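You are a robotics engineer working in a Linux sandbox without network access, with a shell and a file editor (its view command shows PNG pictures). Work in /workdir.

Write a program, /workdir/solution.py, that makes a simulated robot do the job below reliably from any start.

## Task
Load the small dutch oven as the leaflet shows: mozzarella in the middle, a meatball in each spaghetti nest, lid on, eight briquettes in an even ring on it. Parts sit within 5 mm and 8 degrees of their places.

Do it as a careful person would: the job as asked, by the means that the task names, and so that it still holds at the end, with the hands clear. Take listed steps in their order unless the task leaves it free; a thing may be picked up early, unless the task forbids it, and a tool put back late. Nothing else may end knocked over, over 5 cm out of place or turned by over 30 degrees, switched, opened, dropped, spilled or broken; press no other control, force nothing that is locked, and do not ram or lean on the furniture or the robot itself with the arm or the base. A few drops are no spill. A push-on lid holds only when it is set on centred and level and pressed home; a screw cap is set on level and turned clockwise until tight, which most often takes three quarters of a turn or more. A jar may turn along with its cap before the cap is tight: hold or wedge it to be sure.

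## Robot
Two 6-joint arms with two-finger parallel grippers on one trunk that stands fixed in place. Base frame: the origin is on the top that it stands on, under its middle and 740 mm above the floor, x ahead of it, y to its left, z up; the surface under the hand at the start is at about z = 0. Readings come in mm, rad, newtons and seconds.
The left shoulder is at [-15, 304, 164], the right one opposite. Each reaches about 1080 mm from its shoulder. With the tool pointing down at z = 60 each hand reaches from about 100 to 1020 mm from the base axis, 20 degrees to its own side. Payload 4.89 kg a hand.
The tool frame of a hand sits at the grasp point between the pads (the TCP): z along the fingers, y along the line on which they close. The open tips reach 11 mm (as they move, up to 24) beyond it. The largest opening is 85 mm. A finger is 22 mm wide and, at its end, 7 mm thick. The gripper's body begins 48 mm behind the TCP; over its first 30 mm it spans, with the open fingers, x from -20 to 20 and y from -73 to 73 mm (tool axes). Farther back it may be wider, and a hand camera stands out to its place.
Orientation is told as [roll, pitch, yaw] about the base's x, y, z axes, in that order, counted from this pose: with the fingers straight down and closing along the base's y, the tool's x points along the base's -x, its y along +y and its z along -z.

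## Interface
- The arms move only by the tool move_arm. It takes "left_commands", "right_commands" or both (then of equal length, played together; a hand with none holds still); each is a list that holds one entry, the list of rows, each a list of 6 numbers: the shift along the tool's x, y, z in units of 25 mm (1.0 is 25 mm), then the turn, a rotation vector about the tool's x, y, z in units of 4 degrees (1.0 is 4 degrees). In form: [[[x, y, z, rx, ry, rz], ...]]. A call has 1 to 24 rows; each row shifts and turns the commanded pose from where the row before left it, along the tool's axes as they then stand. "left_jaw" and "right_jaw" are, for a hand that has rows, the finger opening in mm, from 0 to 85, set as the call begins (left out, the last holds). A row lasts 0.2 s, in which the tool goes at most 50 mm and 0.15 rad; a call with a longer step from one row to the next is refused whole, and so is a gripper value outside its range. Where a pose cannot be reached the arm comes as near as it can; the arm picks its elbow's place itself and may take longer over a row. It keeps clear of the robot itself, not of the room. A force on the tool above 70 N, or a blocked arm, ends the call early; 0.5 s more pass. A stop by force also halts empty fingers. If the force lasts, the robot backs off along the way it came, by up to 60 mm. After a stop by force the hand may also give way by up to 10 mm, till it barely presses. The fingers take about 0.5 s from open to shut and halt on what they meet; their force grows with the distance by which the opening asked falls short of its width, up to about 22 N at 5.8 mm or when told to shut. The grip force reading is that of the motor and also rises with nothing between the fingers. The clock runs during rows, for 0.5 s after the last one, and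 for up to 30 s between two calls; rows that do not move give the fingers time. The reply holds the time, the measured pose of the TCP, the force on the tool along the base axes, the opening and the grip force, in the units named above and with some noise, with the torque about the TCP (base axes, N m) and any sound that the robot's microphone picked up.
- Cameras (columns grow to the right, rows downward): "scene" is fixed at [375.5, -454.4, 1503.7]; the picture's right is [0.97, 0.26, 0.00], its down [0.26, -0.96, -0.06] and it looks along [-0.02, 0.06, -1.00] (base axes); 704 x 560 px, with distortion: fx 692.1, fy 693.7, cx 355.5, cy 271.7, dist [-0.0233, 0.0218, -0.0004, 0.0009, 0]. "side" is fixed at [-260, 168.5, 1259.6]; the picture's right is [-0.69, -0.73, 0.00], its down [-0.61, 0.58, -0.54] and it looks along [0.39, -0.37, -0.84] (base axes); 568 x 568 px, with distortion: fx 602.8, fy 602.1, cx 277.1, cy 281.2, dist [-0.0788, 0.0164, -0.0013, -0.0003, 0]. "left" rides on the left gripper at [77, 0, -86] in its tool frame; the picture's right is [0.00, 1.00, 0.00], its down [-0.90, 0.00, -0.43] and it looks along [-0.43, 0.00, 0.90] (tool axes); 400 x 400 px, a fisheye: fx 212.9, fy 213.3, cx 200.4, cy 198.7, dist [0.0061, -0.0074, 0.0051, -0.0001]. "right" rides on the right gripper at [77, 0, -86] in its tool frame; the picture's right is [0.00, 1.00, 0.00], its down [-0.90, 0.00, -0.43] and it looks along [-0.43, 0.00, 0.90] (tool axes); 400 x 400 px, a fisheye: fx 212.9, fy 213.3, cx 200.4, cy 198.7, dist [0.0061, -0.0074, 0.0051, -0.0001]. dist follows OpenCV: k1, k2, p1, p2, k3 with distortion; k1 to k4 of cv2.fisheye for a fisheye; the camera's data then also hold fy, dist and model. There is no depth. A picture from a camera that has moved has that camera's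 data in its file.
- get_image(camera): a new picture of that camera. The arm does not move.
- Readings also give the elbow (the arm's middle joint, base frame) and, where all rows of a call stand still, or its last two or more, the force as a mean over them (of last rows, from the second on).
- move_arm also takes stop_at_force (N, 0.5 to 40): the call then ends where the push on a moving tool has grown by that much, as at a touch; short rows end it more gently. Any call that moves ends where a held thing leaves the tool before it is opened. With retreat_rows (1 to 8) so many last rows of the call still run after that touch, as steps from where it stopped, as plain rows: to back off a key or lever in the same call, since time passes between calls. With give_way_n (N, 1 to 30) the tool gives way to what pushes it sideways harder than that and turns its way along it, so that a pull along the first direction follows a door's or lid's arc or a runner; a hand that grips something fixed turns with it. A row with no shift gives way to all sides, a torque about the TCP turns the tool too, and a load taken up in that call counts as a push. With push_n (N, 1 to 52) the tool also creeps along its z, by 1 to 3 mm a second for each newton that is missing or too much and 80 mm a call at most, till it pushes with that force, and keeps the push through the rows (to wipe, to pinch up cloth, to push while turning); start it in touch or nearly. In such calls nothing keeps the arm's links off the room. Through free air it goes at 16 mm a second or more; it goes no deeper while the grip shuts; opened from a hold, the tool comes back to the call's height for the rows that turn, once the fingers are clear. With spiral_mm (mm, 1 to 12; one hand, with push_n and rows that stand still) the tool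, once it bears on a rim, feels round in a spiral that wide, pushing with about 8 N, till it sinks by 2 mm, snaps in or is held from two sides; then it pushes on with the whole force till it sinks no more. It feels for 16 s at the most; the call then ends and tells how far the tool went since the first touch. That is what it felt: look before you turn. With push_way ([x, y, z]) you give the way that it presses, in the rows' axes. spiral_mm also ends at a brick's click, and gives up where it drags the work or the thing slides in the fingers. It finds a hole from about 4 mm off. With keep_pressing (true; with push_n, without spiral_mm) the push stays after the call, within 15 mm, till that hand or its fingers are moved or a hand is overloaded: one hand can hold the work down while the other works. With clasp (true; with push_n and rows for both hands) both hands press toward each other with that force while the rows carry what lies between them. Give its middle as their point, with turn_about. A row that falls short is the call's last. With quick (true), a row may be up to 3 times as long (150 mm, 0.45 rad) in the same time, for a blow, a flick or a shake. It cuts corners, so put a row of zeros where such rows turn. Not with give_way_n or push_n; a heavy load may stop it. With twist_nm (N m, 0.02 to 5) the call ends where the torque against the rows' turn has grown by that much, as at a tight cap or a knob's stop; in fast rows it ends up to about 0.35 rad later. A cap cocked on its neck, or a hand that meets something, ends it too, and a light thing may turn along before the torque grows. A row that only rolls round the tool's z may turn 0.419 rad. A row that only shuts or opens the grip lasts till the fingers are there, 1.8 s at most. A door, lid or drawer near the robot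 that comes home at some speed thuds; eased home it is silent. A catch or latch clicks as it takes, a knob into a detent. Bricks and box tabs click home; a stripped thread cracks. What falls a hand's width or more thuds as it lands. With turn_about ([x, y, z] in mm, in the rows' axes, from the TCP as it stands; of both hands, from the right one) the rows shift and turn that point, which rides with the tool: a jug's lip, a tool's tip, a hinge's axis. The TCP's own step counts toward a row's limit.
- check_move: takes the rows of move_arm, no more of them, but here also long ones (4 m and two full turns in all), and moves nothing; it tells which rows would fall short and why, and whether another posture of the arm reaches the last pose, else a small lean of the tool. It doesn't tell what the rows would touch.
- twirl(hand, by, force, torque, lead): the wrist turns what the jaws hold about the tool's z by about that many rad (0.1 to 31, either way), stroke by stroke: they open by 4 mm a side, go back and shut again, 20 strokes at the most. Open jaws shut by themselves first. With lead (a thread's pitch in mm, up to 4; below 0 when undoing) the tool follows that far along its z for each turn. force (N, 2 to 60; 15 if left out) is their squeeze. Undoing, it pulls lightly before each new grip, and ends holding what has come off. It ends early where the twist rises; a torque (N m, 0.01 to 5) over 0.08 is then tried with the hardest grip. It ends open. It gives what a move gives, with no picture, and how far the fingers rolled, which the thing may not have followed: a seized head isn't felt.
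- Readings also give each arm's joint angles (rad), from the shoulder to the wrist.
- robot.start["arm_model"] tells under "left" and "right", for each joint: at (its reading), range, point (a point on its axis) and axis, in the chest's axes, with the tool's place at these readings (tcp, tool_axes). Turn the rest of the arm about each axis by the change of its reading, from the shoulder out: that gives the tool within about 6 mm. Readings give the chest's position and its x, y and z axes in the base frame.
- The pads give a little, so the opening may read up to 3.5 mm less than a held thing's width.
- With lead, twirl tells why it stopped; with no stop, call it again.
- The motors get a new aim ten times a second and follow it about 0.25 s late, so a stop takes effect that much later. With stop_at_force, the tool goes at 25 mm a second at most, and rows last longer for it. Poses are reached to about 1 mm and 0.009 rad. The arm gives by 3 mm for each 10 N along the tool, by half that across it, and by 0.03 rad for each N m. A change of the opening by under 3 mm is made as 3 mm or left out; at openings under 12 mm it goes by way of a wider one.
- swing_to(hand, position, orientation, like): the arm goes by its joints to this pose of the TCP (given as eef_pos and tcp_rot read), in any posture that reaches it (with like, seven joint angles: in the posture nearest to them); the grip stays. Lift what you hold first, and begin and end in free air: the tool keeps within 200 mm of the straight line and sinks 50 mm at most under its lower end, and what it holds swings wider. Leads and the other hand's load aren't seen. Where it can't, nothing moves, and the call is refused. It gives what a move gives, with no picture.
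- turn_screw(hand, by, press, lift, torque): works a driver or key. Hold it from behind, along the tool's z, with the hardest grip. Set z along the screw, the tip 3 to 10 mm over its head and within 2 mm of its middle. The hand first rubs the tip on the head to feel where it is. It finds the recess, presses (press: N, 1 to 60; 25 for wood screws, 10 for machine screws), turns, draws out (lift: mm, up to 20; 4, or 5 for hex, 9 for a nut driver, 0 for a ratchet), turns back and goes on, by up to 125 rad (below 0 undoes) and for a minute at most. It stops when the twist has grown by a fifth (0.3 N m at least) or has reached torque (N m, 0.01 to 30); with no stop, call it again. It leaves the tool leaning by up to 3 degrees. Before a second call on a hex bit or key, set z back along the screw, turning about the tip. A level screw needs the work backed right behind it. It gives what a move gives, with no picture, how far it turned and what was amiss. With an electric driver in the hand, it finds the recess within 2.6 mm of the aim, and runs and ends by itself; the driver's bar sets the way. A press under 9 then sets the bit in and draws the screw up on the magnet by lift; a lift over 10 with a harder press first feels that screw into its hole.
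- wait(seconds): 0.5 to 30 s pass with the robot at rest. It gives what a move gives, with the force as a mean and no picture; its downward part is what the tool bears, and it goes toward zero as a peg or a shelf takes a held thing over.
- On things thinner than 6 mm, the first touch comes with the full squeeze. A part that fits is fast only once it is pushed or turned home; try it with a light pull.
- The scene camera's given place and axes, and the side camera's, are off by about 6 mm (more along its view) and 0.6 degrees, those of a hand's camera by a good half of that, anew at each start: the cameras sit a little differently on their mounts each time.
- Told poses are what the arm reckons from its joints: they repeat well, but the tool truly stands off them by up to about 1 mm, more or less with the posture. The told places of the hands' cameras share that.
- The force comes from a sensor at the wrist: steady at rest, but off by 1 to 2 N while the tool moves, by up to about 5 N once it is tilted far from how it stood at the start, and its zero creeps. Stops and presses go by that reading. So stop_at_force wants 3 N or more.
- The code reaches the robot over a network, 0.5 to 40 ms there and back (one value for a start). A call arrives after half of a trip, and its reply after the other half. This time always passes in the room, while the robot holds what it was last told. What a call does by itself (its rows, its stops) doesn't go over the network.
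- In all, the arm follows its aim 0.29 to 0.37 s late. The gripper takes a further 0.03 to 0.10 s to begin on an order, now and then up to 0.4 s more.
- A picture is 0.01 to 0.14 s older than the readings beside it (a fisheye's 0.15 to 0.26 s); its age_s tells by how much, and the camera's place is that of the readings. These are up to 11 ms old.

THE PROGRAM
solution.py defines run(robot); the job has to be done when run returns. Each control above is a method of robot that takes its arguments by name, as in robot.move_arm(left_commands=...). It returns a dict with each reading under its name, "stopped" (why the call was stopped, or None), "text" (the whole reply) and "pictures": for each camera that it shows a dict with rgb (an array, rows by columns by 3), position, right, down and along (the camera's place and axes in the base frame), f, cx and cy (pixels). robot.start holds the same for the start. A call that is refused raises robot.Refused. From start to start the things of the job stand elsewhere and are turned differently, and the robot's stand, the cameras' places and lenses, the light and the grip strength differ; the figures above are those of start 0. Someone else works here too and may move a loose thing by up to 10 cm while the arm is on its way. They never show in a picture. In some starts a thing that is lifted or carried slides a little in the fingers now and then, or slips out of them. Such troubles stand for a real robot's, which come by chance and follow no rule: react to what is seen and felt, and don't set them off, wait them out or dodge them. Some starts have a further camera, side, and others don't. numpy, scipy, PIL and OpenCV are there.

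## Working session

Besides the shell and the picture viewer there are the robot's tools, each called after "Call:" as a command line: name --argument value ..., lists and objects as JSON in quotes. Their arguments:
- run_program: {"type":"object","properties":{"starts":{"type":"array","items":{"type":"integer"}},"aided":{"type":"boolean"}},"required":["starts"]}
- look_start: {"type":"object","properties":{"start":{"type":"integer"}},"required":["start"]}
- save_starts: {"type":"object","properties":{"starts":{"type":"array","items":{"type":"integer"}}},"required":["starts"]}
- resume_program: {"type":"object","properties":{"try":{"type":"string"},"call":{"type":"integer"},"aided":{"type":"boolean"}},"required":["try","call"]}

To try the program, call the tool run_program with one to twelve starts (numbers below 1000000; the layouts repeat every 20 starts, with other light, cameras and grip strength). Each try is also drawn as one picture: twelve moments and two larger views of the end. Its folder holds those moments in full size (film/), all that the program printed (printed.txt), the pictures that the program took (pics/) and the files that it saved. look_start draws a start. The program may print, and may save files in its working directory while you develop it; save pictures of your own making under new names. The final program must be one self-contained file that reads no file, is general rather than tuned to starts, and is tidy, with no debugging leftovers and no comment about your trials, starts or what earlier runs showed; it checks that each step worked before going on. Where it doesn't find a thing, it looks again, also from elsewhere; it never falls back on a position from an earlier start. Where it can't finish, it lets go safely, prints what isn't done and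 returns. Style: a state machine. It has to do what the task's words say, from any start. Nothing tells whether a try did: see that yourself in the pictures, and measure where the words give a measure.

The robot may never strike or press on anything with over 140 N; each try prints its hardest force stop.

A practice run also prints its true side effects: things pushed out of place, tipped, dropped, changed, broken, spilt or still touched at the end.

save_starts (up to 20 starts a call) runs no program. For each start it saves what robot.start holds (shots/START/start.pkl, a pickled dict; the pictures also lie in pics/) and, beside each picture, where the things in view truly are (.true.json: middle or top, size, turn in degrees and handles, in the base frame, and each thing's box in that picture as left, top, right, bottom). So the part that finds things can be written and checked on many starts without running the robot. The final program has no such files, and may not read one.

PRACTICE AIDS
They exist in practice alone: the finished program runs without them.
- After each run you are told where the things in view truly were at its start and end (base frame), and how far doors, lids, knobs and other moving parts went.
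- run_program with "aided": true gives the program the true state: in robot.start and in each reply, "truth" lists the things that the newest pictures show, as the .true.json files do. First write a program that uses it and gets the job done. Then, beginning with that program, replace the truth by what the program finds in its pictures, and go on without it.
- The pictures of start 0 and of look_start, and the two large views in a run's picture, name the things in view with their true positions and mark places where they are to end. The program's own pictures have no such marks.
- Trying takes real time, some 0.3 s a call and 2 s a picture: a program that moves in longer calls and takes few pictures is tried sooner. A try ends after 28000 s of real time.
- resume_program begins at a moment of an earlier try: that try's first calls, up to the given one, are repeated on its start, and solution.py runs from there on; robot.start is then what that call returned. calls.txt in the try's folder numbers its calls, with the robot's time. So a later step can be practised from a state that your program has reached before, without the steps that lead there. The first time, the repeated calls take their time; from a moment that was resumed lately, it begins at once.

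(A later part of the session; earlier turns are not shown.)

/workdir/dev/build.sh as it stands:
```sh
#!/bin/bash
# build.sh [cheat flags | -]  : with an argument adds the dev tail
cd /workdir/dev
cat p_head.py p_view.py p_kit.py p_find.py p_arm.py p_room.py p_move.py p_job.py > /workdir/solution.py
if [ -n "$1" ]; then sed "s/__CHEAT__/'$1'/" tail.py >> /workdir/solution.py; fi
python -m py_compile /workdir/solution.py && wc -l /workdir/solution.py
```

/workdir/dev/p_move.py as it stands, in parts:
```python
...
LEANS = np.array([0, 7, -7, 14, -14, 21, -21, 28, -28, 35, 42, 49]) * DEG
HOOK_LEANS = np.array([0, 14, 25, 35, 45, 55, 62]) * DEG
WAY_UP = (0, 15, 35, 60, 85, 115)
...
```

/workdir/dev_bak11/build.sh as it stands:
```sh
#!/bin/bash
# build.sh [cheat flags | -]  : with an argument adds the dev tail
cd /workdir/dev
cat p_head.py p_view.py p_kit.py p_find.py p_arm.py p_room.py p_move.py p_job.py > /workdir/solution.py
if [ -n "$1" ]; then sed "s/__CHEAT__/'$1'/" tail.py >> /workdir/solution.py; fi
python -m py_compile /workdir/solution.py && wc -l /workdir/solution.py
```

```bash
cd /workdir/dev; sed -i 's/HOOK_LEANS = np.array(\[0, 14, 25, 35, 45, 55, 62\])/HOOK_LEANS = np.array([0, 14, 25, 35, 45, 55])/' p_move.py; ./build.sh; awk 'length>120' ../solution.py; sed -n 1,420p ../solution.py
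```

```text
1663 /workdir/solution.py
"""Loads the small dutch oven: mozzarella, nests, meatballs, lid and a ring of briquettes.

Lengths are in mm and angles in rad, in the robot's base frame. A pose is
[x, y, z, yaw, lean]: the jaws always close level, and the wrist leans towards the yaw.
"""
import math
from collections import Counter
from dataclasses import dataclass, field, replace
from enum import Enum, auto
from functools import cached_property
from itertools import islice

import cv2
import numpy as np
from scipy import ndimage
from scipy.optimize import least_squares
from scipy.spatial.transform import Rotation

DEG = math.pi / 180
UP = np.array([0.0, 0.0, 1.0])
TOOL_DOWN = np.diag([-1.0, 1.0, -1.0])
CAMERA_IN_TOOL = np.array([77.0, 0.0, -86.0])

# Sizes of the kit. The lid's heights count from its underside.
RIM_RADIUS, RIM_Z, SAUCE_RADIUS, SAUCE_Z, EAR_REACH, EAR_Z = 103.8, 104.1, 87.8, 33.4, 128.0, 95.0
LID_RADIUS, LID_FACE, LID_EDGE, LID_TOP, LID_SEAT = 107.0, 11.2, 22.5, 51.0, 99.0
BAR_LENGTH, BAR_WIDTH = 50.0, 13.0
PAGE_WIDTH, PAGE_HEIGHT, PAGE_LEAN = 420.0, 297.0, 30 * DEG
TRAY_Z, NEST_FLOOR = 4.0, 11.5

# The leaflet's plan.
NEST_RING, BRIQUETTE_RING = 52.3, 71.3


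def wrap(angle, period=2 * math.pi):
    return (angle + period / 2) % period - period / 2


def heading(angle):
    """Level unit vector(s) at an angle about the base's z."""
    return np.stack([np.cos(angle), np.sin(angle), np.zeros_like(angle, float)], -1)


def length(vectors):
    return np.sqrt(np.sum(np.square(vectors), -1))


def apart(points, others):
    """Distance in plan."""
    return length(np.asarray(points)[..., :2] - np.asarray(others)[..., :2])


def at_height(point, z):
    return np.array([point[0], point[1], z], float)


def tool_axes(poses):
    """The tool's x, y and z as the columns of a matrix."""
    ahead, lean = heading(poses[..., 3]), poses[..., 4, None]
    return np.stack([UP * np.sin(lean) - ahead * np.cos(lean),
                     heading(poses[..., 3] + math.pi / 2),
                     -UP * np.cos(lean) - ahead * np.sin(lean)], -1)


def tip_reach(opening):
    """How far the finger tips reach beyond the TCP."""
    return 24.3 - 57.15 * (1 - math.sqrt(1 - ((opening / 2 - 5.7) / 57.15) ** 2))


# ---------------------------------------------------------------- cameras

class View:
    """A picture with its camera. For a hand's camera, opening is that of the fingers."""

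    def __init__(self, picture, opening=None, mount=np.zeros(6)):
        self.rgb = cv2.GaussianBlur(picture["rgb"].astype(np.float32), (0, 0), 0.7)
        left, _, right = np.linalg.svd(np.array([picture[k] for k in ("right", "down", "along")]).T)
        self.told = np.array(picture["position"], float), left @ right
        self.focal = np.array([picture["f"], picture.get("fy", picture["f"])])
        self.middle = np.array([picture["cx"], picture["cy"]])
        self.dist = np.array(picture.get("dist", np.zeros(5)), float)
        self.fisheye = picture.get("model") == "fisheye"
        self.remount(mount)
        self.clear = np.zeros(self.rgb.shape[:2], np.uint8)
        self.clear[4:-4, 4:-4] = 1
        if opening is not None:
            self.hide_gripper(opening)

    def remount(self, mount):
        """Corrects the told place by a shift and a turn in the camera's own axes."""
        place, axes = self.told
        self.place = place + axes @ mount[:3]
        self.axes = axes @ Rotation.from_rotvec(mount[3:]).as_matrix()

    def hide_gripper(self, opening):
        rows, columns = np.indices(self.clear.shape)
        self.clear[np.hypot(columns - self.middle[0], rows - self.middle[1]) > 228] = 0
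        tilt = math.atan2(0.43, 0.90)
        turn = np.array([[0, -math.cos(tilt), -math.sin(tilt)], [1, 0, 0],
                         [0, -math.sin(tilt), math.cos(tilt)]])
        half, tip = opening / 2, tip_reach(opening)
        finger = [(12, half - 1.5, tip + 2), (12, half + 9, tip + 2), (12, half + 16, tip - 22),
                  (12, half + 16, tip - 45), (12, half - 1.5, tip - 45)]
        linkage = [(20, half - 1.5, tip - 43), (20, half + 28, tip - 40), (20, half + 52, tip - 66),
                   (20, 110, -85), (20, 0, -85)]
        body = [(20, 0, -52), (20, 60, -52), (20, 60, -110), (20, 0, -110)]
        for outline in (finger, linkage, body):
            for side in (-1, 1):
                corners = np.array([(x * way, y * side, z) for x, y, z in outline for way in (-1, 1)])
                pixels = self.lens((corners - CAMERA_IN_TOOL) @ turn)
                cv2.fillConvexPoly(self.clear, cv2.convexHull(pixels.round().astype(np.int32)), 0)

    def lens(self, points):
        """Pixels of points in the camera's axes."""
        if self.fisheye:
            radius = length(points[..., :2]) + 1e-9
            angle = np.arctan2(radius, points[..., 2])
            bent = angle * np.polyval([*self.dist[3::-1], 1], angle ** 2)
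            return points[..., :2] * (bent / radius)[..., None] * self.focal + self.middle
        k1, k2, p1, p2, k3 = self.dist
        x, y = np.moveaxis(points[..., :2] / np.maximum(points[..., 2:], 1.0), -1, 0).clip(-1.2, 1.2)
        square = x * x + y * y
        gain = np.polyval([k3, k2, k1, 1], square)
        return np.stack([x * gain + 2 * p1 * x * y + p2 * (square + 2 * x * x),
                         y * gain + 2 * p2 * x * y + p1 * (square + 2 * y * y)], -1) * self.focal + self.middle

    def project(self, points):
        return self.lens((points - self.place) @ self.axes)

    def rays(self, pixels):
        """Unit lines of sight through the pixels of a hand's camera."""
        flat = (pixels - self.middle) / self.focal
        bent = angle = length(flat) + 1e-9
        for _ in range(5):
            angle = bent / np.polyval([*self.dist[3::-1], 1], angle ** 2)
        return np.concatenate([flat * (np.sin(angle) / bent)[..., None], np.cos(angle)[..., None]], -1) @ self.axes.T

    def sample(self, image, points):
        """The image's values at a 2D array of points, and which of these are in clear sight."""
        pixels = self.project(points).astype(np.float32)
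        return (cv2.remap(image, pixels, None, cv2.INTER_CUBIC),
                cv2.remap(self.clear, pixels, None, cv2.INTER_NEAREST) > 0)

    @cached_property
    def grey(self):
        return self.rgb.mean(2)

    @cached_property
    def shade(self):
        return np.log(self.grey + 8)

    @cached_property
    def white(self):
        """The grey level of the bright things in view."""
        return np.percentile(self.grey[self.clear > 0], 90)

    @cached_property
    def red(self):
        return self.tint(1, -1, 0)

    @cached_property
    def green(self):
        return self.tint(0, 1, -1)

    def tint(self, *weights):
        """A difference of colour channels, free of brightness and of the camera's colour cast."""
        tint = self.rgb @ np.float32(weights) / (3 * self.grey + 20)
        colour = np.ptp(self.rgb, axis=2) / (self.grey + 10)
        neutral = (self.clear > 0) & (colour <= max(0.2, np.percentile(colour[self.clear > 0], 20)))
        return tint - np.median(tint[neutral])


def level_grid(centre, half_x, half_y, step):
    """Points of a level patch; rows run along x and columns along y."""
    x, y = np.meshgrid(np.arange(-half_x, half_x + 1e-6, step), np.arange(-half_y, half_y + 1e-6, step),
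                       indexing="ij")
    return centre + np.stack([x, y, np.zeros_like(x)], -1)


def disc_mean(values, seen, inner, outer, step):
    """Mean of the seen values in a ring round each cell, and the share of the ring that is seen."""
    span = np.arange(-math.ceil(outer / step), math.ceil(outer / step) + 1) * step
    radius = np.hypot(*np.meshgrid(span, span))
    kernel = ((radius >= inner) & (radius <= outer)).astype(np.float32)
    total, share = (cv2.filter2D(image.astype(np.float32), -1, kernel / kernel.sum(), borderType=cv2.BORDER_CONSTANT)
                    for image in (values * seen, seen))
    return total / np.maximum(share, 0.02), share


def trace(view, image, points, outward, reach):
    """How far out from each point the image rises most steeply, how steeply, and if that is in sight."""
    step = max(0.25, reach / 24)
    offsets = np.arange(-reach, reach + 1e-6, step)
    values, seen = view.sample(image, points[:, None] + outward[:, None] * offsets[:, None])
    slope = ndimage.gaussian_filter(values, (1, 2), order=(0, 1), mode=("wrap", "nearest")) / step
    best, rows = slope[:, 1:-1].argmax(1) + 1, np.arange(len(points))
    before, peak, after = (slope[rows, best + shift] for shift in (-1, 0, 1))
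    fine = (before - after) / np.minimum(2 * (before - 2 * peak + after), -1e-9)
    return offsets[best] + step * fine.clip(-1, 1), peak, seen.all(1)


# ---------------------------------------------------------------- the kit

@dataclass(frozen=True)
class Grip:
    """One way to take a thing, with the openings to come with, to ask for and to let go with."""
    turns: tuple  # yaws of the hand against the thing's
    width: float
    opened: float
    shut: float
    released: float
    feel: float = 0.0    # on a thing that dents or breaks, the jaws feel on from `shut` in steps of this
    higher: float = 0.0  # it holds the thing this much above the usual point


@dataclass(frozen=True)
class Kind:
    name: str
    radius: float
    height: float
    grip_z: float         # the pads hold it this far above its underside ...
    bite: float           # ... and the tips reach this far past that point
    grips: tuple
    profile: tuple = ()   # (radius, z) of the edges that can make its outline
    colour: tuple = None  # red less green and green less blue, where it has a colour
    period: float = 0.0   # it looks the same after this turn; 0 if it is round
    lean: float = 25 * DEG  # a lean of the wrist beyond this is unwelcome
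    foot: float = 0.0     # the tips stay this far above its underside, to clear the rim of its tray


def rounded(radius, height, power):
    """The profile of a body that bulges like a ball (power 2) or a pillow."""
    return tuple((radius * (1 - abs(share) ** power) ** (1 / power), height * (1 + share) / 2)
                 for share in np.linspace(-0.9, 0.9, 19))


def grips(turns, width, shut, feel=0.0, higher=0.0):
    """The grips for a small part: one with room to spare, one for tight places and,
    if the part can be held higher up, one that clears a rim."""
    tight = Grip(turns, width, width + 5, shut, width + 4, feel)
    roomy = replace(tight, opened=width + 10, released=width + 4.5)
    return (roomy, tight, replace(tight, higher=higher)) if higher else (roomy, tight)


ANY_TURN = tuple(np.arange(0, 360, 15) * DEG)
SQUARE_TURNS = tuple(np.arange(0, 360, 90) * DEG)
MOZZARELLA = Kind("mozzarella", 18, 22, 16, 6, grips(ANY_TURN, 36, 35, feel=0.2), ((16.6, 2), (17.5, 5), (17.5, 19)))
# A nest narrows towards its top, so it is held as low as can be, and snugly.
NEST = Kind("nest", 27, 26, 15, 7, grips(ANY_TURN, 53, 46.3), ((25.4, 2.5), (26.5, 13), (24.8, 23.5)),
            (0.077, 0.129), foot=8)
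# The fingers don't fit into a nest, so a meatball is held with their very tips and nearly upright.
MEATBALL = Kind("meatball", 14.5, 27, 13.5, 0.5, grips(ANY_TURN, 29, 25), rounded(14.5, 24, 2), (0.13, 0.066),
                lean=10 * DEG)
BRIQUETTE = Kind("briquette", 22, 26, 13, 4, grips(SQUARE_TURNS, 40.5, 35, higher=3.5), rounded(21.2, 24, 2.6),
                 period=math.pi / 2)
LID = Kind("lid", LID_RADIUS, LID_TOP, 45, 16, (Grip(SQUARE_TURNS[::2], BAR_WIDTH, 34, 0, 30),
                                                Grip(SQUARE_TURNS[1::2], BAR_LENGTH, 68, 0, 64)), period=math.pi)
FOOD = (MOZZARELLA, NEST, MEATBALL)


@dataclass(eq=False)
class Spot:
    """Where a thing stands or is to stand: the middle of its underside, and its turn."""
    place: np.ndarray
    yaw: float = 0.0
    kind: Kind = None
    brim: float = 0.0  # the finger tips have to stay above this
    axis: np.ndarray = field(default_factory=UP.copy)
    match: float = 1.0  # the share of its outline that showed in the picture

    @property
    def tilt(self):
        return math.acos(np.clip(self.axis[2], -1, 1))

    @property
    def overturned(self):
        return self.axis[2] < 0

    @property
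    def middle(self):
        return self.place + UP * self.kind.height / 2


def grip_poses(spot, grip, turns, leans):
    """Poses that hold a thing on a spot, for all pairs of turn and lean."""
    poses = np.zeros((len(turns), len(leans), 5))
    poses[..., 3], poses[..., 4] = spot.yaw + np.array(turns)[:, None], leans
    poses[..., :3] = (spot.place + UP * (spot.kind.grip_z + grip.higher)
                      - tool_axes(poses)[..., 2] * (tip_reach(grip.width) - spot.kind.bite))
    lowest = poses[..., 2] - tip_reach(grip.width) * np.cos(leans) - 11 * abs(np.sin(leans))
    poses[..., 2] += np.maximum(max(spot.brim, spot.place[2] + spot.kind.foot) - lowest, 0)
    return poses


def raised(poses, height):
    return poses + np.array([0, 0, height, 0, 0])


# ---------------------------------------------------------------- finding the large things

TABLE_MIDDLE, TABLE_HALF = np.array([350.0, 0.0, 0.0]), (450, 1000)


def find_oven(views):
    """Rough place of the oven, from the red disc of its sauce; None if it doesn't show."""
    step = 5.0
    grid = level_grid(at_height(TABLE_MIDDLE, SAUCE_Z), *TABLE_HALF, step)
    score = np.zeros(grid.shape[:2])
    for view in views:
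        tint, seen = view.sample(cv2.GaussianBlur(view.red, (0, 0), 1), grid)
        red = tint > 0.085
        inside, share = disc_mean(red, seen, 0, SAUCE_RADIUS - 6, step)
        outside, _ = disc_mean(red, seen, SAUCE_RADIUS + 12, SAUCE_RADIUS + 40, step)
        score += np.maximum(inside * share - outside, 0) ** 2
    score = ndimage.gaussian_filter(score, 2)
    best = np.unravel_index(score.argmax(), score.shape)
    return at_height(grid[best], 0) if score[best] > 0.4 ** 2 else None


def page_axes(yaw):
    """The leaflet's directions: to its reader's left, up the page and out of its face."""
    ahead = heading(yaw)
    return (heading(yaw + math.pi / 2), ahead * math.sin(PAGE_LEAN) + UP * math.cos(PAGE_LEAN),
            UP * math.sin(PAGE_LEAN) - ahead * math.cos(PAGE_LEAN))


def find_leaflet(view, oven):
    """The leaflet behind the oven, from the blank margin of its page; None if it doesn't show."""
    along = np.linspace(-0.48, 0.48, 30) * PAGE_WIDTH
    upward = np.linspace(0.03, 0.7, 15) * PAGE_HEIGHT
    border = np.array([(u, 0, 0, 1) for u in along]
                      + [(way * PAGE_WIDTH / 2, v, -way, 0) for v in upward for way in (-1, 1)])
    yellow = cv2.GaussianBlur(view.tint(0.5, 0.5, -1), (0, 0), 0.7)

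    def best(middle, half, step, yaws):
        places = level_grid(middle, *half, step).reshape(-1, 1, 3)
        found = []
        for yaw in yaws:
            axes = np.array(page_axes(yaw)[:2])
            (inner, seen), (outer, also) = (
                view.sample(yellow, places + (border[:, :2] + way * step * border[:, 2:]) @ axes) for way in (1, -1))
            score = (np.tanh((inner - outer) / 0.02) * (seen & also)).sum(1) / ((seen & also).sum(1) + 30)
            found.append((score.max(), yaw, places[score.argmax(), 0]))
        return max(found, key=lambda entry: entry[0])

    _, yaw, place = best(oven + [180, 0, 0], (110, 350), 10, np.arange(-16, 17, 4) * DEG)
    score, yaw, place = best(place, (12, 20), 4, yaw + np.arange(-3, 4) * DEG)
    return Spot(place, yaw) if score > 0.25 else None


@dataclass(frozen=True)
class Ring:
    """A circular edge, across which the feature rises outwards by at least `slope` a mm."""
    radius: float
    z: float
    feature: callable
    slope: float
    hidden_from: float  # a camera this far out on a side doesn't see the edge there


AROUND = heading(np.arange(0, 360, 3) * DEG)
OVEN_RINGS = (Ring(SAUCE_RADIUS, SAUCE_Z, lambda view: view.rgb[..., 1] - view.rgb[..., 0], 0.8, 100),
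              Ring(RIM_RADIUS, RIM_Z, lambda view: view.grey, 1.5, 90))
LID_RINGS = (Ring(99.2, LID_FACE, lambda view: -view.grey, 1.0, 70),
             Ring(104.6, LID_EDGE, lambda view: view.grey, 1.5, 70))
MOUNT_LEEWAY = np.array([3, 3, 3, 0.4 * DEG, 0.4 * DEG, 0.4 * DEG])


def soften(misses):
    """Takes the weight off large misses."""
    return misses / np.sqrt((np.hypot(1, misses / 0.4) + 1) / 2)


def fit_rings(views, rings, rough, free=(1, 1, 0, 0, 0), calibrate=False):
    """Fits a round thing to its edges; None if they aren't there.

    Gives its place, its axis and the cameras' mount. `free` tells which of x, y, z and the
    two tilts may change.
    """
    leeway = np.r_[np.multiply(free, [40, 40, 15, 0.15, 0.15]), MOUNT_LEEWAY * calibrate]
    images = [[ring.feature(view) for ring in rings] for view in views]

    def unpack(guess):
        values = np.zeros(11)
        values[leeway > 0] = guess * leeway[leeway > 0]
        return rough + values[:3], Rotation.from_rotvec([*values[3:5], 0]).as_matrix(), values[5:]

    def misses(guess):
        place, axes, mount = unpack(guess)
        found = []
        for view, ring, pixels in edges:
            if calibrate:
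                view.remount(mount)
            centre, rays = place + ring.z * axes[:, 2], view.rays(pixels)
            hits = view.place + rays * ((centre - view.place) @ axes[:, 2] / (rays @ axes[:, 2]))[:, None]
            found.append(length(hits - centre) - ring.radius)
        return found

    fit = np.zeros(np.count_nonzero(leeway))
    for reach in (16, 6, 3):
        place, axes, _ = unpack(fit)
        outward, edges, in_sight = AROUND @ axes.T, [], []
        for view, features in zip(views, images):
            for ring, image in zip(rings, features):
                circle = place + ring.z * axes[:, 2] + ring.radius * outward
                offset, slope, seen = trace(view, image, circle, outward, reach)
                seen &= outward @ (view.place - place) < ring.hidden_from
                in_sight.append(seen.sum())
                pixels = view.project(circle + offset[:, None] * outward)
                edges.append((view, ring, pixels[seen & (slope > ring.slope)]))
        fit = least_squares(lambda guess: np.r_[soften(np.concatenate(misses(guess))), guess], fit).x
    hits, in_sight = np.reshape([[np.sum(abs(miss) < 1) for miss in misses(fit)], in_sight], (2, len(views), -1))
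    shown = np.all(hits.sum(1) > np.maximum(0.32 * in_sight.sum(1), 16)) and np.all(hits >= 0.12 * in_sight)
    return unpack(fit) if shown else None


def find_ears(views, centre):
    """The oven's turn: the direction, away from the robot, that is square to its ears."""
    angles = np.arange(0, 360, 0.5) * DEG
    points = at_height(centre, EAR_Z) + heading(angles) * np.linspace(EAR_REACH - 14, EAR_REACH - 7, 5)[:, None, None]
```

```bash
cd /workdir/dev; sed -n 420,860p ../solution.py
```

```text
    points = at_height(centre, EAR_Z) + heading(angles) * np.linspace(EAR_REACH - 14, EAR_REACH - 7, 5)[:, None, None]
    outside = at_height(centre, EAR_Z) + heading(angles) * np.linspace(EAR_REACH + 4, EAR_REACH + 9, 3)[:, None, None]
    flank, tip, half_width = 0, 0, 24
    for view in views:
        (ear, seen), (beyond, also) = view.sample(view.shade, points), view.sample(view.shade, outside)
        ear, seen = ear.mean(0), seen.all(0)
        slope = ndimage.gaussian_filter1d(ear, 1.5, order=1, mode="wrap")
        rise = np.tanh(slope / 0.1) * ndimage.minimum_filter1d(seen, 7)
        darker = np.tanh((beyond.mean(0) - ear) / 0.3) * seen * also.all(0)
        flank += ndimage.gaussian_filter1d(np.roll(rise, -half_width) - np.roll(rise, half_width), 2, mode="wrap")
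        tip += ndimage.uniform_filter1d(darker, 30, mode="wrap")
    score = (flank + tip).reshape(2, -1).sum(0)
    near = score.argmax() + np.arange(-10, 11)
    weights = np.maximum(flank.reshape(2, -1).sum(0).take(near, mode="wrap"), 0) ** 2 + 1e-9
    return wrap(np.average(near, weights=weights) * 0.5 * DEG - math.pi / 2, math.pi)


def outline_match(view, image, grid, step, points, normals, noise):
    """For each cell of a level grid, how well the image's slopes point out of an outline round it."""
    values, seen = view.sample(image, grid)
    seen = ndimage.binary_erosion(seen, iterations=2).astype(np.float32)
    slopes = np.array([ndimage.gaussian_filter(values, 1.2, order=order) / step for order in ((1, 0), (0, 1))])
    slopes *= seen / np.sqrt(np.sum(slopes ** 2, 0) + noise ** 2)
    cells = np.round(points[:, :2] / step).astype(int)
    half, sums = abs(cells).max(), []
    for layer, weights in ((slopes[0], normals[:, 0]), (slopes[1], normals[:, 1]), (seen, 1.0)):
        kernel = np.zeros((2 * half + 1,) * 2, np.float32)
        np.add.at(kernel, tuple(cells.T + half), weights / len(cells))
        sums.append(cv2.filter2D(layer, -1, kernel, borderType=cv2.BORDER_CONSTANT))
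    return (sums[0] + sums[1]) / np.maximum(sums[2], 0.7)


def peaks(score, grid, step, spacing, least):
    """The cells that are best within a spacing, best first."""
    top = (score == ndimage.maximum_filter(score, 2 * round(spacing / step) + 1)) & (score > least)
    return grid[top][np.argsort(-score[top])]


def spot_lids(view, centre, reach):
    """Rough places, best first, of what may be the lid on the level of a centre."""
    step = 3.0
    grid = level_grid(centre + UP * LID_EDGE, reach + LID_RADIUS, reach + LID_RADIUS, step)
    score = outline_match(view, view.shade, grid, step, AROUND * LID_RINGS[1].radius, AROUND, 0.03)
    return [place - UP * LID_EDGE for place in peaks(score, grid, step, 60, 0.4) if apart(place, centre) < reach]


def find_bar(views, place, axes):
    """The direction of the lid's handle, from the long edges of its bar and from its posts."""
    angles = np.arange(0, 180, 0.5) * DEG
    along, across = heading(angles)[:, None] @ axes.T, heading(angles + math.pi / 2)[:, None] @ axes.T
    middle = place + axes[:, 2] * (LID_TOP - 1.5) + along * np.linspace(-20, 20, 15)[:, None]
    score = 0
    for view in views:
        bands, seen = zip(*(view.sample(view.shade, middle + across * shift) for shift in np.arange(-12, 12.1, 0.5)))
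        seen = np.array(seen[1:]) & np.array(seen[:-1])
        score = score + np.sum(((np.diff(bands, axis=0) * seen).sum(2) / (seen.sum(2) + 3)) ** 2, 0)
    score = ndimage.gaussian_filter1d(score, 2, mode="wrap")
    return angles[score.argmax()]


def fit_lid(views, rough):
    """The lid near a rough place, or None. It counts as level unless it fits only with a tilt;
    then it is given the place under its handle."""
    fit = fit_rings(views, LID_RINGS, rough, (1, 1, 1, 0, 0)) or fit_rings(views, LID_RINGS, rough, (1, 1, 1, 1, 1))
    if fit is None:
        return None
    place, axes, _ = fit
    place[2] = next((level for level in (0, LID_SEAT) if abs(place[2] - level) < 2), place[2])
    lid = Spot(place + (axes[:, 2] - UP) * LID.grip_z, find_bar(views, place, axes), LID, axis=axes[:, 2])
    return None if top_colour(views[0], lid, 0.3, 0.6)[0] > 0.05 else lid


# ---------------------------------------------------------------- finding the small parts

def unlike(view, kind):
    """Images, the most telling first, that are low on a kind of part and rise at its outline."""
    if kind.colour:
        return [np.hypot(view.red - kind.colour[0], view.green - kind.colour[1]) * 5]
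    if kind is MOZZARELLA:  # it is yellower than its tray or, if it is overexposed, only brighter
        return [-15 * view.green - 0.7 * view.shade, -3 * view.green - 2 * view.shade]
    return [view.shade]


def plan_outline(kind, yaw):
    """A part's outline of radius 1, seen from above, and its outward normals."""
    power, way = 3.0 if kind.period else 2.0, AROUND[::2]
    points = way / np.sum(abs(way) ** power, 1, keepdims=True) ** (1 / power)
    normals = np.sign(points) * abs(points) ** (power - 1)
    turn = Rotation.from_rotvec(UP * yaw)
    return turn.apply(points), turn.apply(normals / length(normals)[:, None])


def silhouette(view, spot):
    """The points of a part that make its outline in a view, and their outward normals."""
    outline, normals = plan_outline(spot.kind, spot.yaw)
    radii, heights = np.array(spot.kind.profile).T
    points = spot.place + outline[:, None] * radii[:, None] + UP * heights[:, None]
    spread = np.sum((points - view.place) * normals[:, None], -1) / (view.place[2] - points[..., 2])
    return points[np.arange(len(points)), spread.argmax(1)], normals


def spot_parts(view, kind, centre, reach):
    """Rough spots, best first, of what may be parts of a kind on the level of a centre."""
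    radius, z = max(kind.profile)
    step, images = 1.5, unlike(view, kind)
    grid = level_grid(centre + UP * z, reach + radius, reach + radius, step)
    yaws = np.arange(0, kind.period or 1e-3, 15 * DEG)
    scores = np.max([[outline_match(view, image, grid, step, points * radius, normals, 0.012) for image in images]
                     for points, normals in (plan_outline(kind, yaw) for yaw in yaws)], 1)
    cells = peaks(scores.max(0), np.moveaxis(np.indices(grid.shape[:2]), 0, -1), step, radius * 0.8, 0.42)
    return [Spot(grid[row, column] - UP * z, yaws[scores[:, row, column].argmax()], kind)
            for row, column in cells[:30] if apart(grid[row, column], centre) < reach]


def fit_part(views, rough):
    """Fits a part to its outline, and with two views its height as well; None if it isn't one."""
    fits = (fit_outline(views, images, rough) for images in zip(*(unlike(view, rough.kind) for view in views)))
    return next(filter(None, fits), None)


def fit_outline(views, images, rough):
    kind, spot = rough.kind, replace(rough)
    sink, least = (3, 0.5) if len(views) > 1 else (0.01, 0.62 if kind.colour else 0.76)
    for reach in (6, 4, 2.5, 2.5):
        terms, offsets, trust = [], [], []
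        for view, image in zip(views, images):
            points, normals = silhouette(view, spot)
            offset, slope, seen = trace(view, image, points, normals, reach)
            rise = np.sum((points - view.place) * normals, 1) / (view.place[2] - points[:, 2])
            turn = np.cross(points - spot.place, normals)[:, 2]
            terms.append(np.c_[normals[:, :2], rise, turn, np.ones(len(rise))][seen])
            offsets.append(offset[seen])
            trust.append(np.clip(slope[seen] / 0.03 - 0.2, 0, 1))
        counts = [len(offset) for offset in offsets]
        if min(counts) < 8 or counts[0] < 22:
            return None
        terms, offsets, trust = np.concatenate(terms), np.concatenate(offsets), np.concatenate(trust)
        prior = np.diag((2 / np.array([30, 30, sink, 1, 0.6])) ** 2)
        pull = prior @ [0, 0, rough.place[2] - spot.place[2], 0, 0]
        change = np.zeros(5)
        for softness in (reach, 2, 1, 0.7, 0.7):
            weights = trust / (1 + ((offsets - terms @ change) / softness) ** 2)
            change = np.linalg.solve(terms.T * weights @ terms + prior, terms.T * weights @ offsets + pull)
        spot.place, spot.yaw = spot.place + change[:3], spot.yaw + change[3]
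    hits = trust * (abs(offsets - terms @ change) < 1.0)
    spot.match = min(share.mean() for share in np.split(hits, np.cumsum(counts)[:-1]))
    if spot.match < least or not looks_like(views[0], spot):
        return None
    spot.axis = -UP if kind is NEST and shows_underside(views[0], spot) else UP
    return spot


def top_colour(view, spot, inner, outer):
    """Median red, green and grey in a ring on a part's top, between shares of its radius."""
    shares = np.linspace(inner, outer, 3)[:, None, None]
    top = spot.place + UP * spot.kind.height * 0.9 + AROUND * spot.kind.radius * shares
    values, seen = zip(*(view.sample(image, top) for image in (view.red, view.green, view.grey)))
    return [np.median(value[seen[0]]) if seen[0].mean() > 0.3 else math.nan for value in values]


def shows_underside(view, nest):
    """Whether a nest is bright in its middle, where it has a dark hollow if it stands upright."""
    (_, green, middle), (_, _, wall) = top_colour(view, nest, 0.1, 0.45), top_colour(view, nest, 0.75, 0.85)
    return middle > 0.8 * wall and green > 0.11


def looks_like(view, spot):
    """Whether a spot has the looks of its kind."""
    kind = spot.kind
    red, green, grey = top_colour(view, spot, *((0.75, 0.85) if kind is NEST else (0.25, 0.55)))
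    if kind.colour:
        return math.hypot(red - kind.colour[0], green - kind.colour[1]) < (0.06 if kind is NEST else 0.04)
    light = grey / view.white
    return abs(red) < 0.03 and abs(green - 0.005) < 0.035 and (light > 0.85 if kind is MOZZARELLA else light < 0.8)


class Mottling:
    """The pattern on the briquettes' faces. It is learnt from those on the tray, and finds them
    on the lid, against which their outlines hardly show."""
    RADIUS = 15
    DISC = length(level_grid(np.zeros(3), RADIUS, RADIUS, 1)) <= RADIUS
    YAWS = np.arange(0, 360, 3) * DEG

    def __init__(self):
        self.faces = []  # for each face that was seen, the patches that show it

    @staticmethod
    def speckles(view, centre, half, yaw=0.0):
        """The fine detail on the tops of briquettes round a place, in cells of a mm, and the cells' places."""
        grid = centre + level_grid(np.zeros(3), half + 6, half + 6, 1) @ Rotation.from_rotvec(-UP * yaw).as_matrix()
        shade, seen = view.sample(view.shade, grid + UP * (BRIQUETTE.height - 3))
        detail = ndimage.gaussian_filter(shade, 0.6) - ndimage.gaussian_filter(shade, 2)
        return (np.tanh(detail / 0.04) * seen)[6:-6, 6:-6], grid[6:-6, 6:-6]

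    def learn(self, view, spot):
        patch = self.speckles(view, spot.place, self.RADIUS, spot.yaw)[0]
        pairs = [(face, np.rot90(patch, turn)) for face in self.faces for turn in range(4)]
        likeness = [np.corrcoef(np.mean(face, 0)[self.DISC], turned[self.DISC])[0, 1] for face, turned in pairs]
        if max(likeness, default=0) > 0.25:
            face, turned = pairs[np.argmax(likeness)]
            face.append(turned)
        else:
            self.faces.append([patch])

    def scores(self, image, face):
        """For each yaw and cell, how well a face fits the image there."""
        pattern = np.mean(face, 0)
        pattern = pattern - pattern[self.DISC].mean()
        own = np.sum(pattern[self.DISC] ** 2)
        energy = cv2.filter2D(image ** 2, -1, self.DISC.astype(np.float32))
        return np.array([cv2.filter2D(image, -1, ndimage.rotate(pattern, yaw / DEG, reshape=False) * self.DISC)
                         for yaw in self.YAWS]) / np.sqrt(own * (energy + own))

    def find(self, view, centre, reach):
        """The briquettes on the level of a centre."""
        image, grid = self.speckles(view, centre, reach + self.RADIUS)
        found = []
        for face in sorted(self.faces, key=len, reverse=True):
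            scores = self.scores(image, face)
            for place in peaks(scores.max(0), grid, 1, 20, 0.44):
                near = apart(grid, place) < 3
                weights = np.maximum(scores[:, near] - scores[:, near].max() + 0.05, 0)
                if apart(place, centre) < reach and all(apart(place, spot.place) > 30 for spot in found):
                    found.append(Spot(np.average(grid[near], 0, weights.sum(0)),
                                      np.angle(weights.sum(1) @ np.exp(1j * self.YAWS)), match=scores[:, near].max()))
        return found


# ---------------------------------------------------------------- the arms' geometry

UPPER_ARM, FOREARM, WRIST_SIDE, WRIST_LINK, WRIST_TO_TCP = 425.0, 392.0, 134.0, 100.0, 242.0
DRUM_OFFSET, DRUM_RADIUS = 132.0, 87.0


def hand_balls(opening):
    """Balls [x, y, z, radius] in the tool's axes that cover the gripper and its camera and,
    between wide open fingers, the room that they need to shut."""
    half, tip = opening / 2, tip_reach(opening)
    body = [[0, 0, -z, 42] for z in (92, 125, 165)] + [[80, 0, -92, 21], [86, 0, -106, 24], [60, 0, -125, 18]]
    finger = [[0, 36 + half * 0.38, -66, 22], [0, half + 18, tip - 57, 15], [0, 18, -68, 24],
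              [0, half + 8, tip - 34, 12]]
    for across, out, back, radius in (((-9, 9), 25.7, 50, 7), ((-13, 13), 7.7, 44.5, 7),
                                      ((-4, 4), 6, 21, 7), ((-7.5, 0, 7.5), 3.5, 3.5, 3.5)):
        finger += [[x, half + out, tip - back, radius] for x in across]
    finger += [[0, across, 4, 18] for across in (8, 24) if opening > 80]
    return np.array(body + [[x, side * y, z, radius] for x, y, z, radius in finger for side in (-1, 1)], float)


def load_balls(kind):
    """Balls, from the TCP and along the base's axes, that cover a thing in the hand."""
    if kind is LID:
        return np.array([[*(way[:2] * 95), -41, 13] for way in AROUND[::5]] + [[0, 0, -41, 13]])
    return np.array([[0.0, 0, -15, 22]] if kind else np.zeros((0, 4)))


def gap_between(balls, others):
    """Smallest gap, for each pose, between two sets of balls."""
    balls, others = balls.astype(np.float32)[:, :, None], others.astype(np.float32)[:, None]
    square = sum((balls[..., axis] - others[..., axis]) ** 2 for axis in range(3))
    return (np.sqrt(square) - balls[..., 3] - others[..., 3]).min((1, 2))


class Chain:
    """Inverse kinematics of one arm, and the balls that cover its links."""

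    def __init__(self, shoulder):
        self.shoulder = shoulder
        self.sign = 1.0 if shoulder[1] < 0 else -1.0

    def to_polar(self, poses):
        """[swivel, reach and height of the wrist, yaw against the swivel, lean]."""
        wrist = poses[..., :3] - WRIST_TO_TCP * tool_axes(poses)[..., 2] - self.shoulder
        reach = np.sqrt(np.maximum(length(wrist[..., :2]) ** 2 - WRIST_SIDE ** 2, 1.0))
        swivel = wrap(np.arctan2(wrist[..., 1], wrist[..., 0]) - self.sign * np.arctan2(WRIST_SIDE, reach))
        return np.stack([swivel, reach, wrist[..., 2], wrap(poses[..., 3] - swivel), poses[..., 4]], -1)

    def from_polar(self, polar):
        swivel = polar[..., 0]
        wrist = (self.shoulder + heading(swivel) * polar[..., 1, None] + UP * polar[..., 2, None]
                 + heading(swivel + self.sign * math.pi / 2) * WRIST_SIDE)
        poses = np.concatenate([wrist, (swivel + polar[..., 3])[..., None], polar[..., 4:]], -1)
        poses[..., :3] += WRIST_TO_TCP * tool_axes(poses)[..., 2]
        return poses

    def posture(self, poses, tool, load):
        """For each pose the balls of the links and those of the tool and its load, and how far the
        arm is, in mm or like measure, from the limits of the joints and from meeting itself."""
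        axes, polar = tool_axes(poses), self.to_polar(poses)
        out, side = heading(polar[:, 0]), heading(polar[:, 0] + self.sign * math.pi / 2)
        wrist = poses[:, :3] - WRIST_TO_TCP * axes[..., 2]
        link = self.sign * np.cross(axes[..., 2], side)
        spread = length(link)
        link = link / np.maximum(spread, 1e-6)[:, None]
        fore_end = wrist - WRIST_LINK * link - WRIST_SIDE * side
        far, high = np.sum((fore_end - self.shoulder) * out, -1), fore_end[:, 2] - self.shoulder[2]
        span = np.hypot(far, high)
        inner = (UPPER_ARM ** 2 + span ** 2 - FOREARM ** 2) / (2 * UPPER_ARM * span)
        lift = np.arctan2(far, high) - np.arccos(np.clip(inner, -1, 1))
        elbow = self.shoulder + UPPER_ARM * (out * np.sin(lift)[:, None] + UP * np.cos(lift)[:, None])
        roll = np.arctan2(np.sum(axes[..., 2] * np.cross(-link, axes[..., 0]), -1), np.sum(-link * axes[..., 0], -1))
        fore = fore_end - elbow
        bend = wrap(np.arctan2(np.sum(fore * out, -1), fore[:, 2])
                    + np.arctan2(link[:, 2], np.sum(link * out, -1)) - 1.8)

        def rod(start, end, radius, count):
            centres = start[:, None] + (end - start)[:, None] * np.linspace(0, 1, count)[:, None]
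            return np.concatenate([centres, np.full((len(poses), count, 1), radius)], -1)

        top = np.broadcast_to(self.shoulder, elbow.shape)
        column = rod(top - 130 * UP, top, 75, 3)
        upper = rod(top + DRUM_OFFSET * side, elbow + DRUM_OFFSET * side, DRUM_RADIUS, 10)
        forearm = rod(elbow + 7 * side, fore_end + 7 * side, 48, 10)
        wrists = np.concatenate([rod(fore_end, fore_end + 127 * side, 48, 4), rod(wrist - 125 * link, wrist, 48, 3),
                                 rod(wrist - 26 * axes[..., 2], wrist + 36 * axes[..., 2], 46, 2)], 1)
        hand = np.concatenate([poses[:, None, :3] + np.einsum("nij,kj->nki", axes, tool[:, :3]),
                               np.broadcast_to(tool[:, 3:], (len(poses), len(tool), 1))], -1)
        hand = np.concatenate([hand, poses[:, None, :4] * [1, 1, 1, 0] + load], 1)
        root = np.concatenate([column, upper], 1)
        ease = np.min([gap_between(wrists, root), gap_between(hand, root) - 18, gap_between(hand, forearm) - 12,
                       span - 150, (800 - span) / 2, polar[:, 1] - 140, 150 * (lift + 1.5), 150 * (spread - 0.3),
                       150 * (2.8 - abs(polar[:, 0])), 150 * (2.95 - abs(roll)), 150 * (2.8 - abs(bend))], 0)
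        return np.concatenate([root, forearm, wrists], 1), hand, ease


# ---------------------------------------------------------------- what is known of the room

POLE = np.array([[-10 - 0.2 * z, 0, z + 70, 55] for z in range(0, 700, 50)] + [[35, 0, 70, 48]], float)


def corner_gap(outside, above):
    """Gap to a body, from how far a point lies beside it and above it."""
    return np.hypot(np.maximum(outside, 0), np.maximum(above, 0)) + np.minimum(np.maximum(outside, above), 0)


def wall_gap(balls, centre, foot, top):
    """Gap to a thin round wall whose section runs from foot to top, both (radius, z)."""
    section, run = np.stack([apart(balls, centre), balls[..., 2] - centre[2]], -1) - foot, np.subtract(top, foot)
    return length(section - np.clip(section @ run / (run @ run), 0, 1)[..., None] * run) - 2.5


@dataclass
class Room:
    oven: Spot = None
    leaflet: Spot = None
    things: list = field(default_factory=list)
    ground: list = field(default_factory=list)  # [x, y, radius] of the patches where the kit was seen

    def gap(self, balls, taken=None):
        """Smallest gap, for each pose, from balls to the room; they may touch what is to be taken."""
        place, ears = self.oven.place, self.oven.yaw + math.pi / 2
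        gaps = [balls[..., 2], wall_gap(balls, place, (85, 0), (RIM_RADIUS - 2.5, RIM_Z - 2.5))]
        gaps += [length(balls[..., :3] - place - heading(ears + turn * DEG) * (EAR_REACH - 12) - UP * (EAR_Z - 6)) - 13
                 for turn in (-7, 7, 173, 187)]
        posts = [(place, SAUCE_RADIUS, SAUCE_Z)]
        for thing in self.things:
            if thing.kind is LID:
                gaps.append(wall_gap(balls, thing.place, (102, 3), (LID_RADIUS - 1.5, LID_EDGE - 2)))
                posts.append((thing.place, 100, thing.place[2] + LID_FACE))
                posts += [(thing.place + heading(thing.yaw) * shift, 8, thing.place[2] + LID_TOP)
                          for shift in (-18, -6, 6, 18) if thing is not taken]
            elif thing is not taken:
                posts.append((thing.place, thing.kind.radius, thing.place[2] + thing.kind.height))
        gaps += [corner_gap(apart(balls, place) - radius, balls[..., 2] - top) for place, radius, top in posts]
        if self.leaflet:
            left, _, face = page_axes(self.leaflet.yaw)
            offset = balls[..., :3] - self.leaflet.place
            beside = np.hypot(np.maximum(abs(offset @ left) - PAGE_WIDTH / 2 - 20, 0), np.maximum(offset @ face - 8, 0))
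            gaps.append(corner_gap(beside, offset[..., 2] - PAGE_HEIGHT * math.cos(PAGE_LEAN) - 25))
            gaps.append(PAGE_HEIGHT * math.sin(PAGE_LEAN) + 70 - offset[..., 0])
        return np.minimum((np.min(gaps, 0) - balls[..., 3]).min(1), gap_between(balls, POLE[None]))

    def beyond(self, balls):
        """How far balls lie outside the ground on which the kit was seen."""
        patches = np.array(self.ground)
        return (apart(balls[:, :, None], patches) - patches[:, 2]).min(2)

    def overhang(self, balls):
        """How far low balls reach out over unknown ground."""
        reach = np.minimum(self.beyond(balls), 3 * (170 - balls[..., 2]) + 2 * balls[..., 3]) + balls[..., 3]
        return np.maximum(reach, 0).max(1)

    def unknown_gap(self, balls):
        """Gap to what may stand on unknown ground: the farther out, the higher it may be."""
        flank = (balls[..., 2] - 2.5 * (self.beyond(balls) - 110)) / 2.7
        return (np.maximum(flank, balls[..., 2] - 280) - balls[..., 3]).min(1)

    def free(self, balls, taken):
        return np.minimum(self.gap(balls, taken), self.unknown_gap(balls))

    def lid(self):
        return next((thing for thing in self.things if thing.kind is LID), None)

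    def covered(self):
        return self.lid() is not None and self.lid().place[2] > RIM_Z / 2

    def on_oven(self, spot):
        return apart(spot.place, self.oven.place) < RIM_RADIUS

    def stand(self, kind, place, yaw=0.0):
        """The spot of a small part that stands on whatever there is at a place."""
        z, brim, lid = TRAY_Z, 0.0, self.lid()
        if lid and apart(place, lid.place) < LID_RADIUS:
            z, brim = lid.place[2] + LID_FACE, lid.place[2] + LID_FACE + 7
        elif kind is MEATBALL and (nest := self.nearest(NEST, place, 12)):
            z, brim = nest.place[2] + NEST_FLOOR, nest.place[2] + NEST.height
        elif apart(place, self.oven.place) < RIM_RADIUS:
            z = SAUCE_Z
        return Spot(at_height(place, z), yaw, kind, brim)

    def nearest(self, kind, place, reach):
        near = [thing for thing in self.things if thing.kind is kind and apart(thing.place, place) < reach]
        return min(near, key=lambda thing: apart(thing.place, place), default=None)

    def add(self, thing):
        self.things.append(thing)
        self.ground.append([*thing.place[:2], thing.kind.radius + 12])

    def screens(self, view, thing):
        """Whether the oven's wall stands between a camera and some of a thing."""
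        rim = thing.middle + AROUND[::10] * thing.kind.radius
        share = (view.place[2] - RIM_Z) / (view.place[2] - thing.middle[2])
        through = apart(view.place + (rim - view.place) * share, self.oven.place) < RIM_RADIUS
        in_open_oven = self.on_oven(thing) and not self.covered()
        return thing.place[2] < RIM_Z / 2 and (not through.all() if in_open_oven else through.any())

    def shows(self, view, thing):
        """Whether a view has a good sight of where a thing stands."""
        _, seen = view.sample(view.clear, thing.middle + AROUND[None, ::10] * thing.kind.radius)
        steep = apart(view.place, thing.place) < 0.7 * (view.place[2] - thing.middle[2])
        return steep and seen.mean() > 0.8 and not self.screens(view, thing)

    def hides(self, eye, point):
        """Whether the leaflet, whose drawings look like parts, lies on a line of sight."""
        left, upward, face = page_axes(self.leaflet.yaw)
        before, behind = (eye - self.leaflet.place) @ face, (point - self.leaflet.place) @ face
        hit = eye + (point - eye) * before / (before - behind + 1e-9) - self.leaflet.place
        return before * behind < 0 and abs(hit @ left) < PAGE_WIDTH / 2 + 15 and hit @ upward < PAGE_HEIGHT + 25


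# ---------------------------------------------------------------- moving an arm
```

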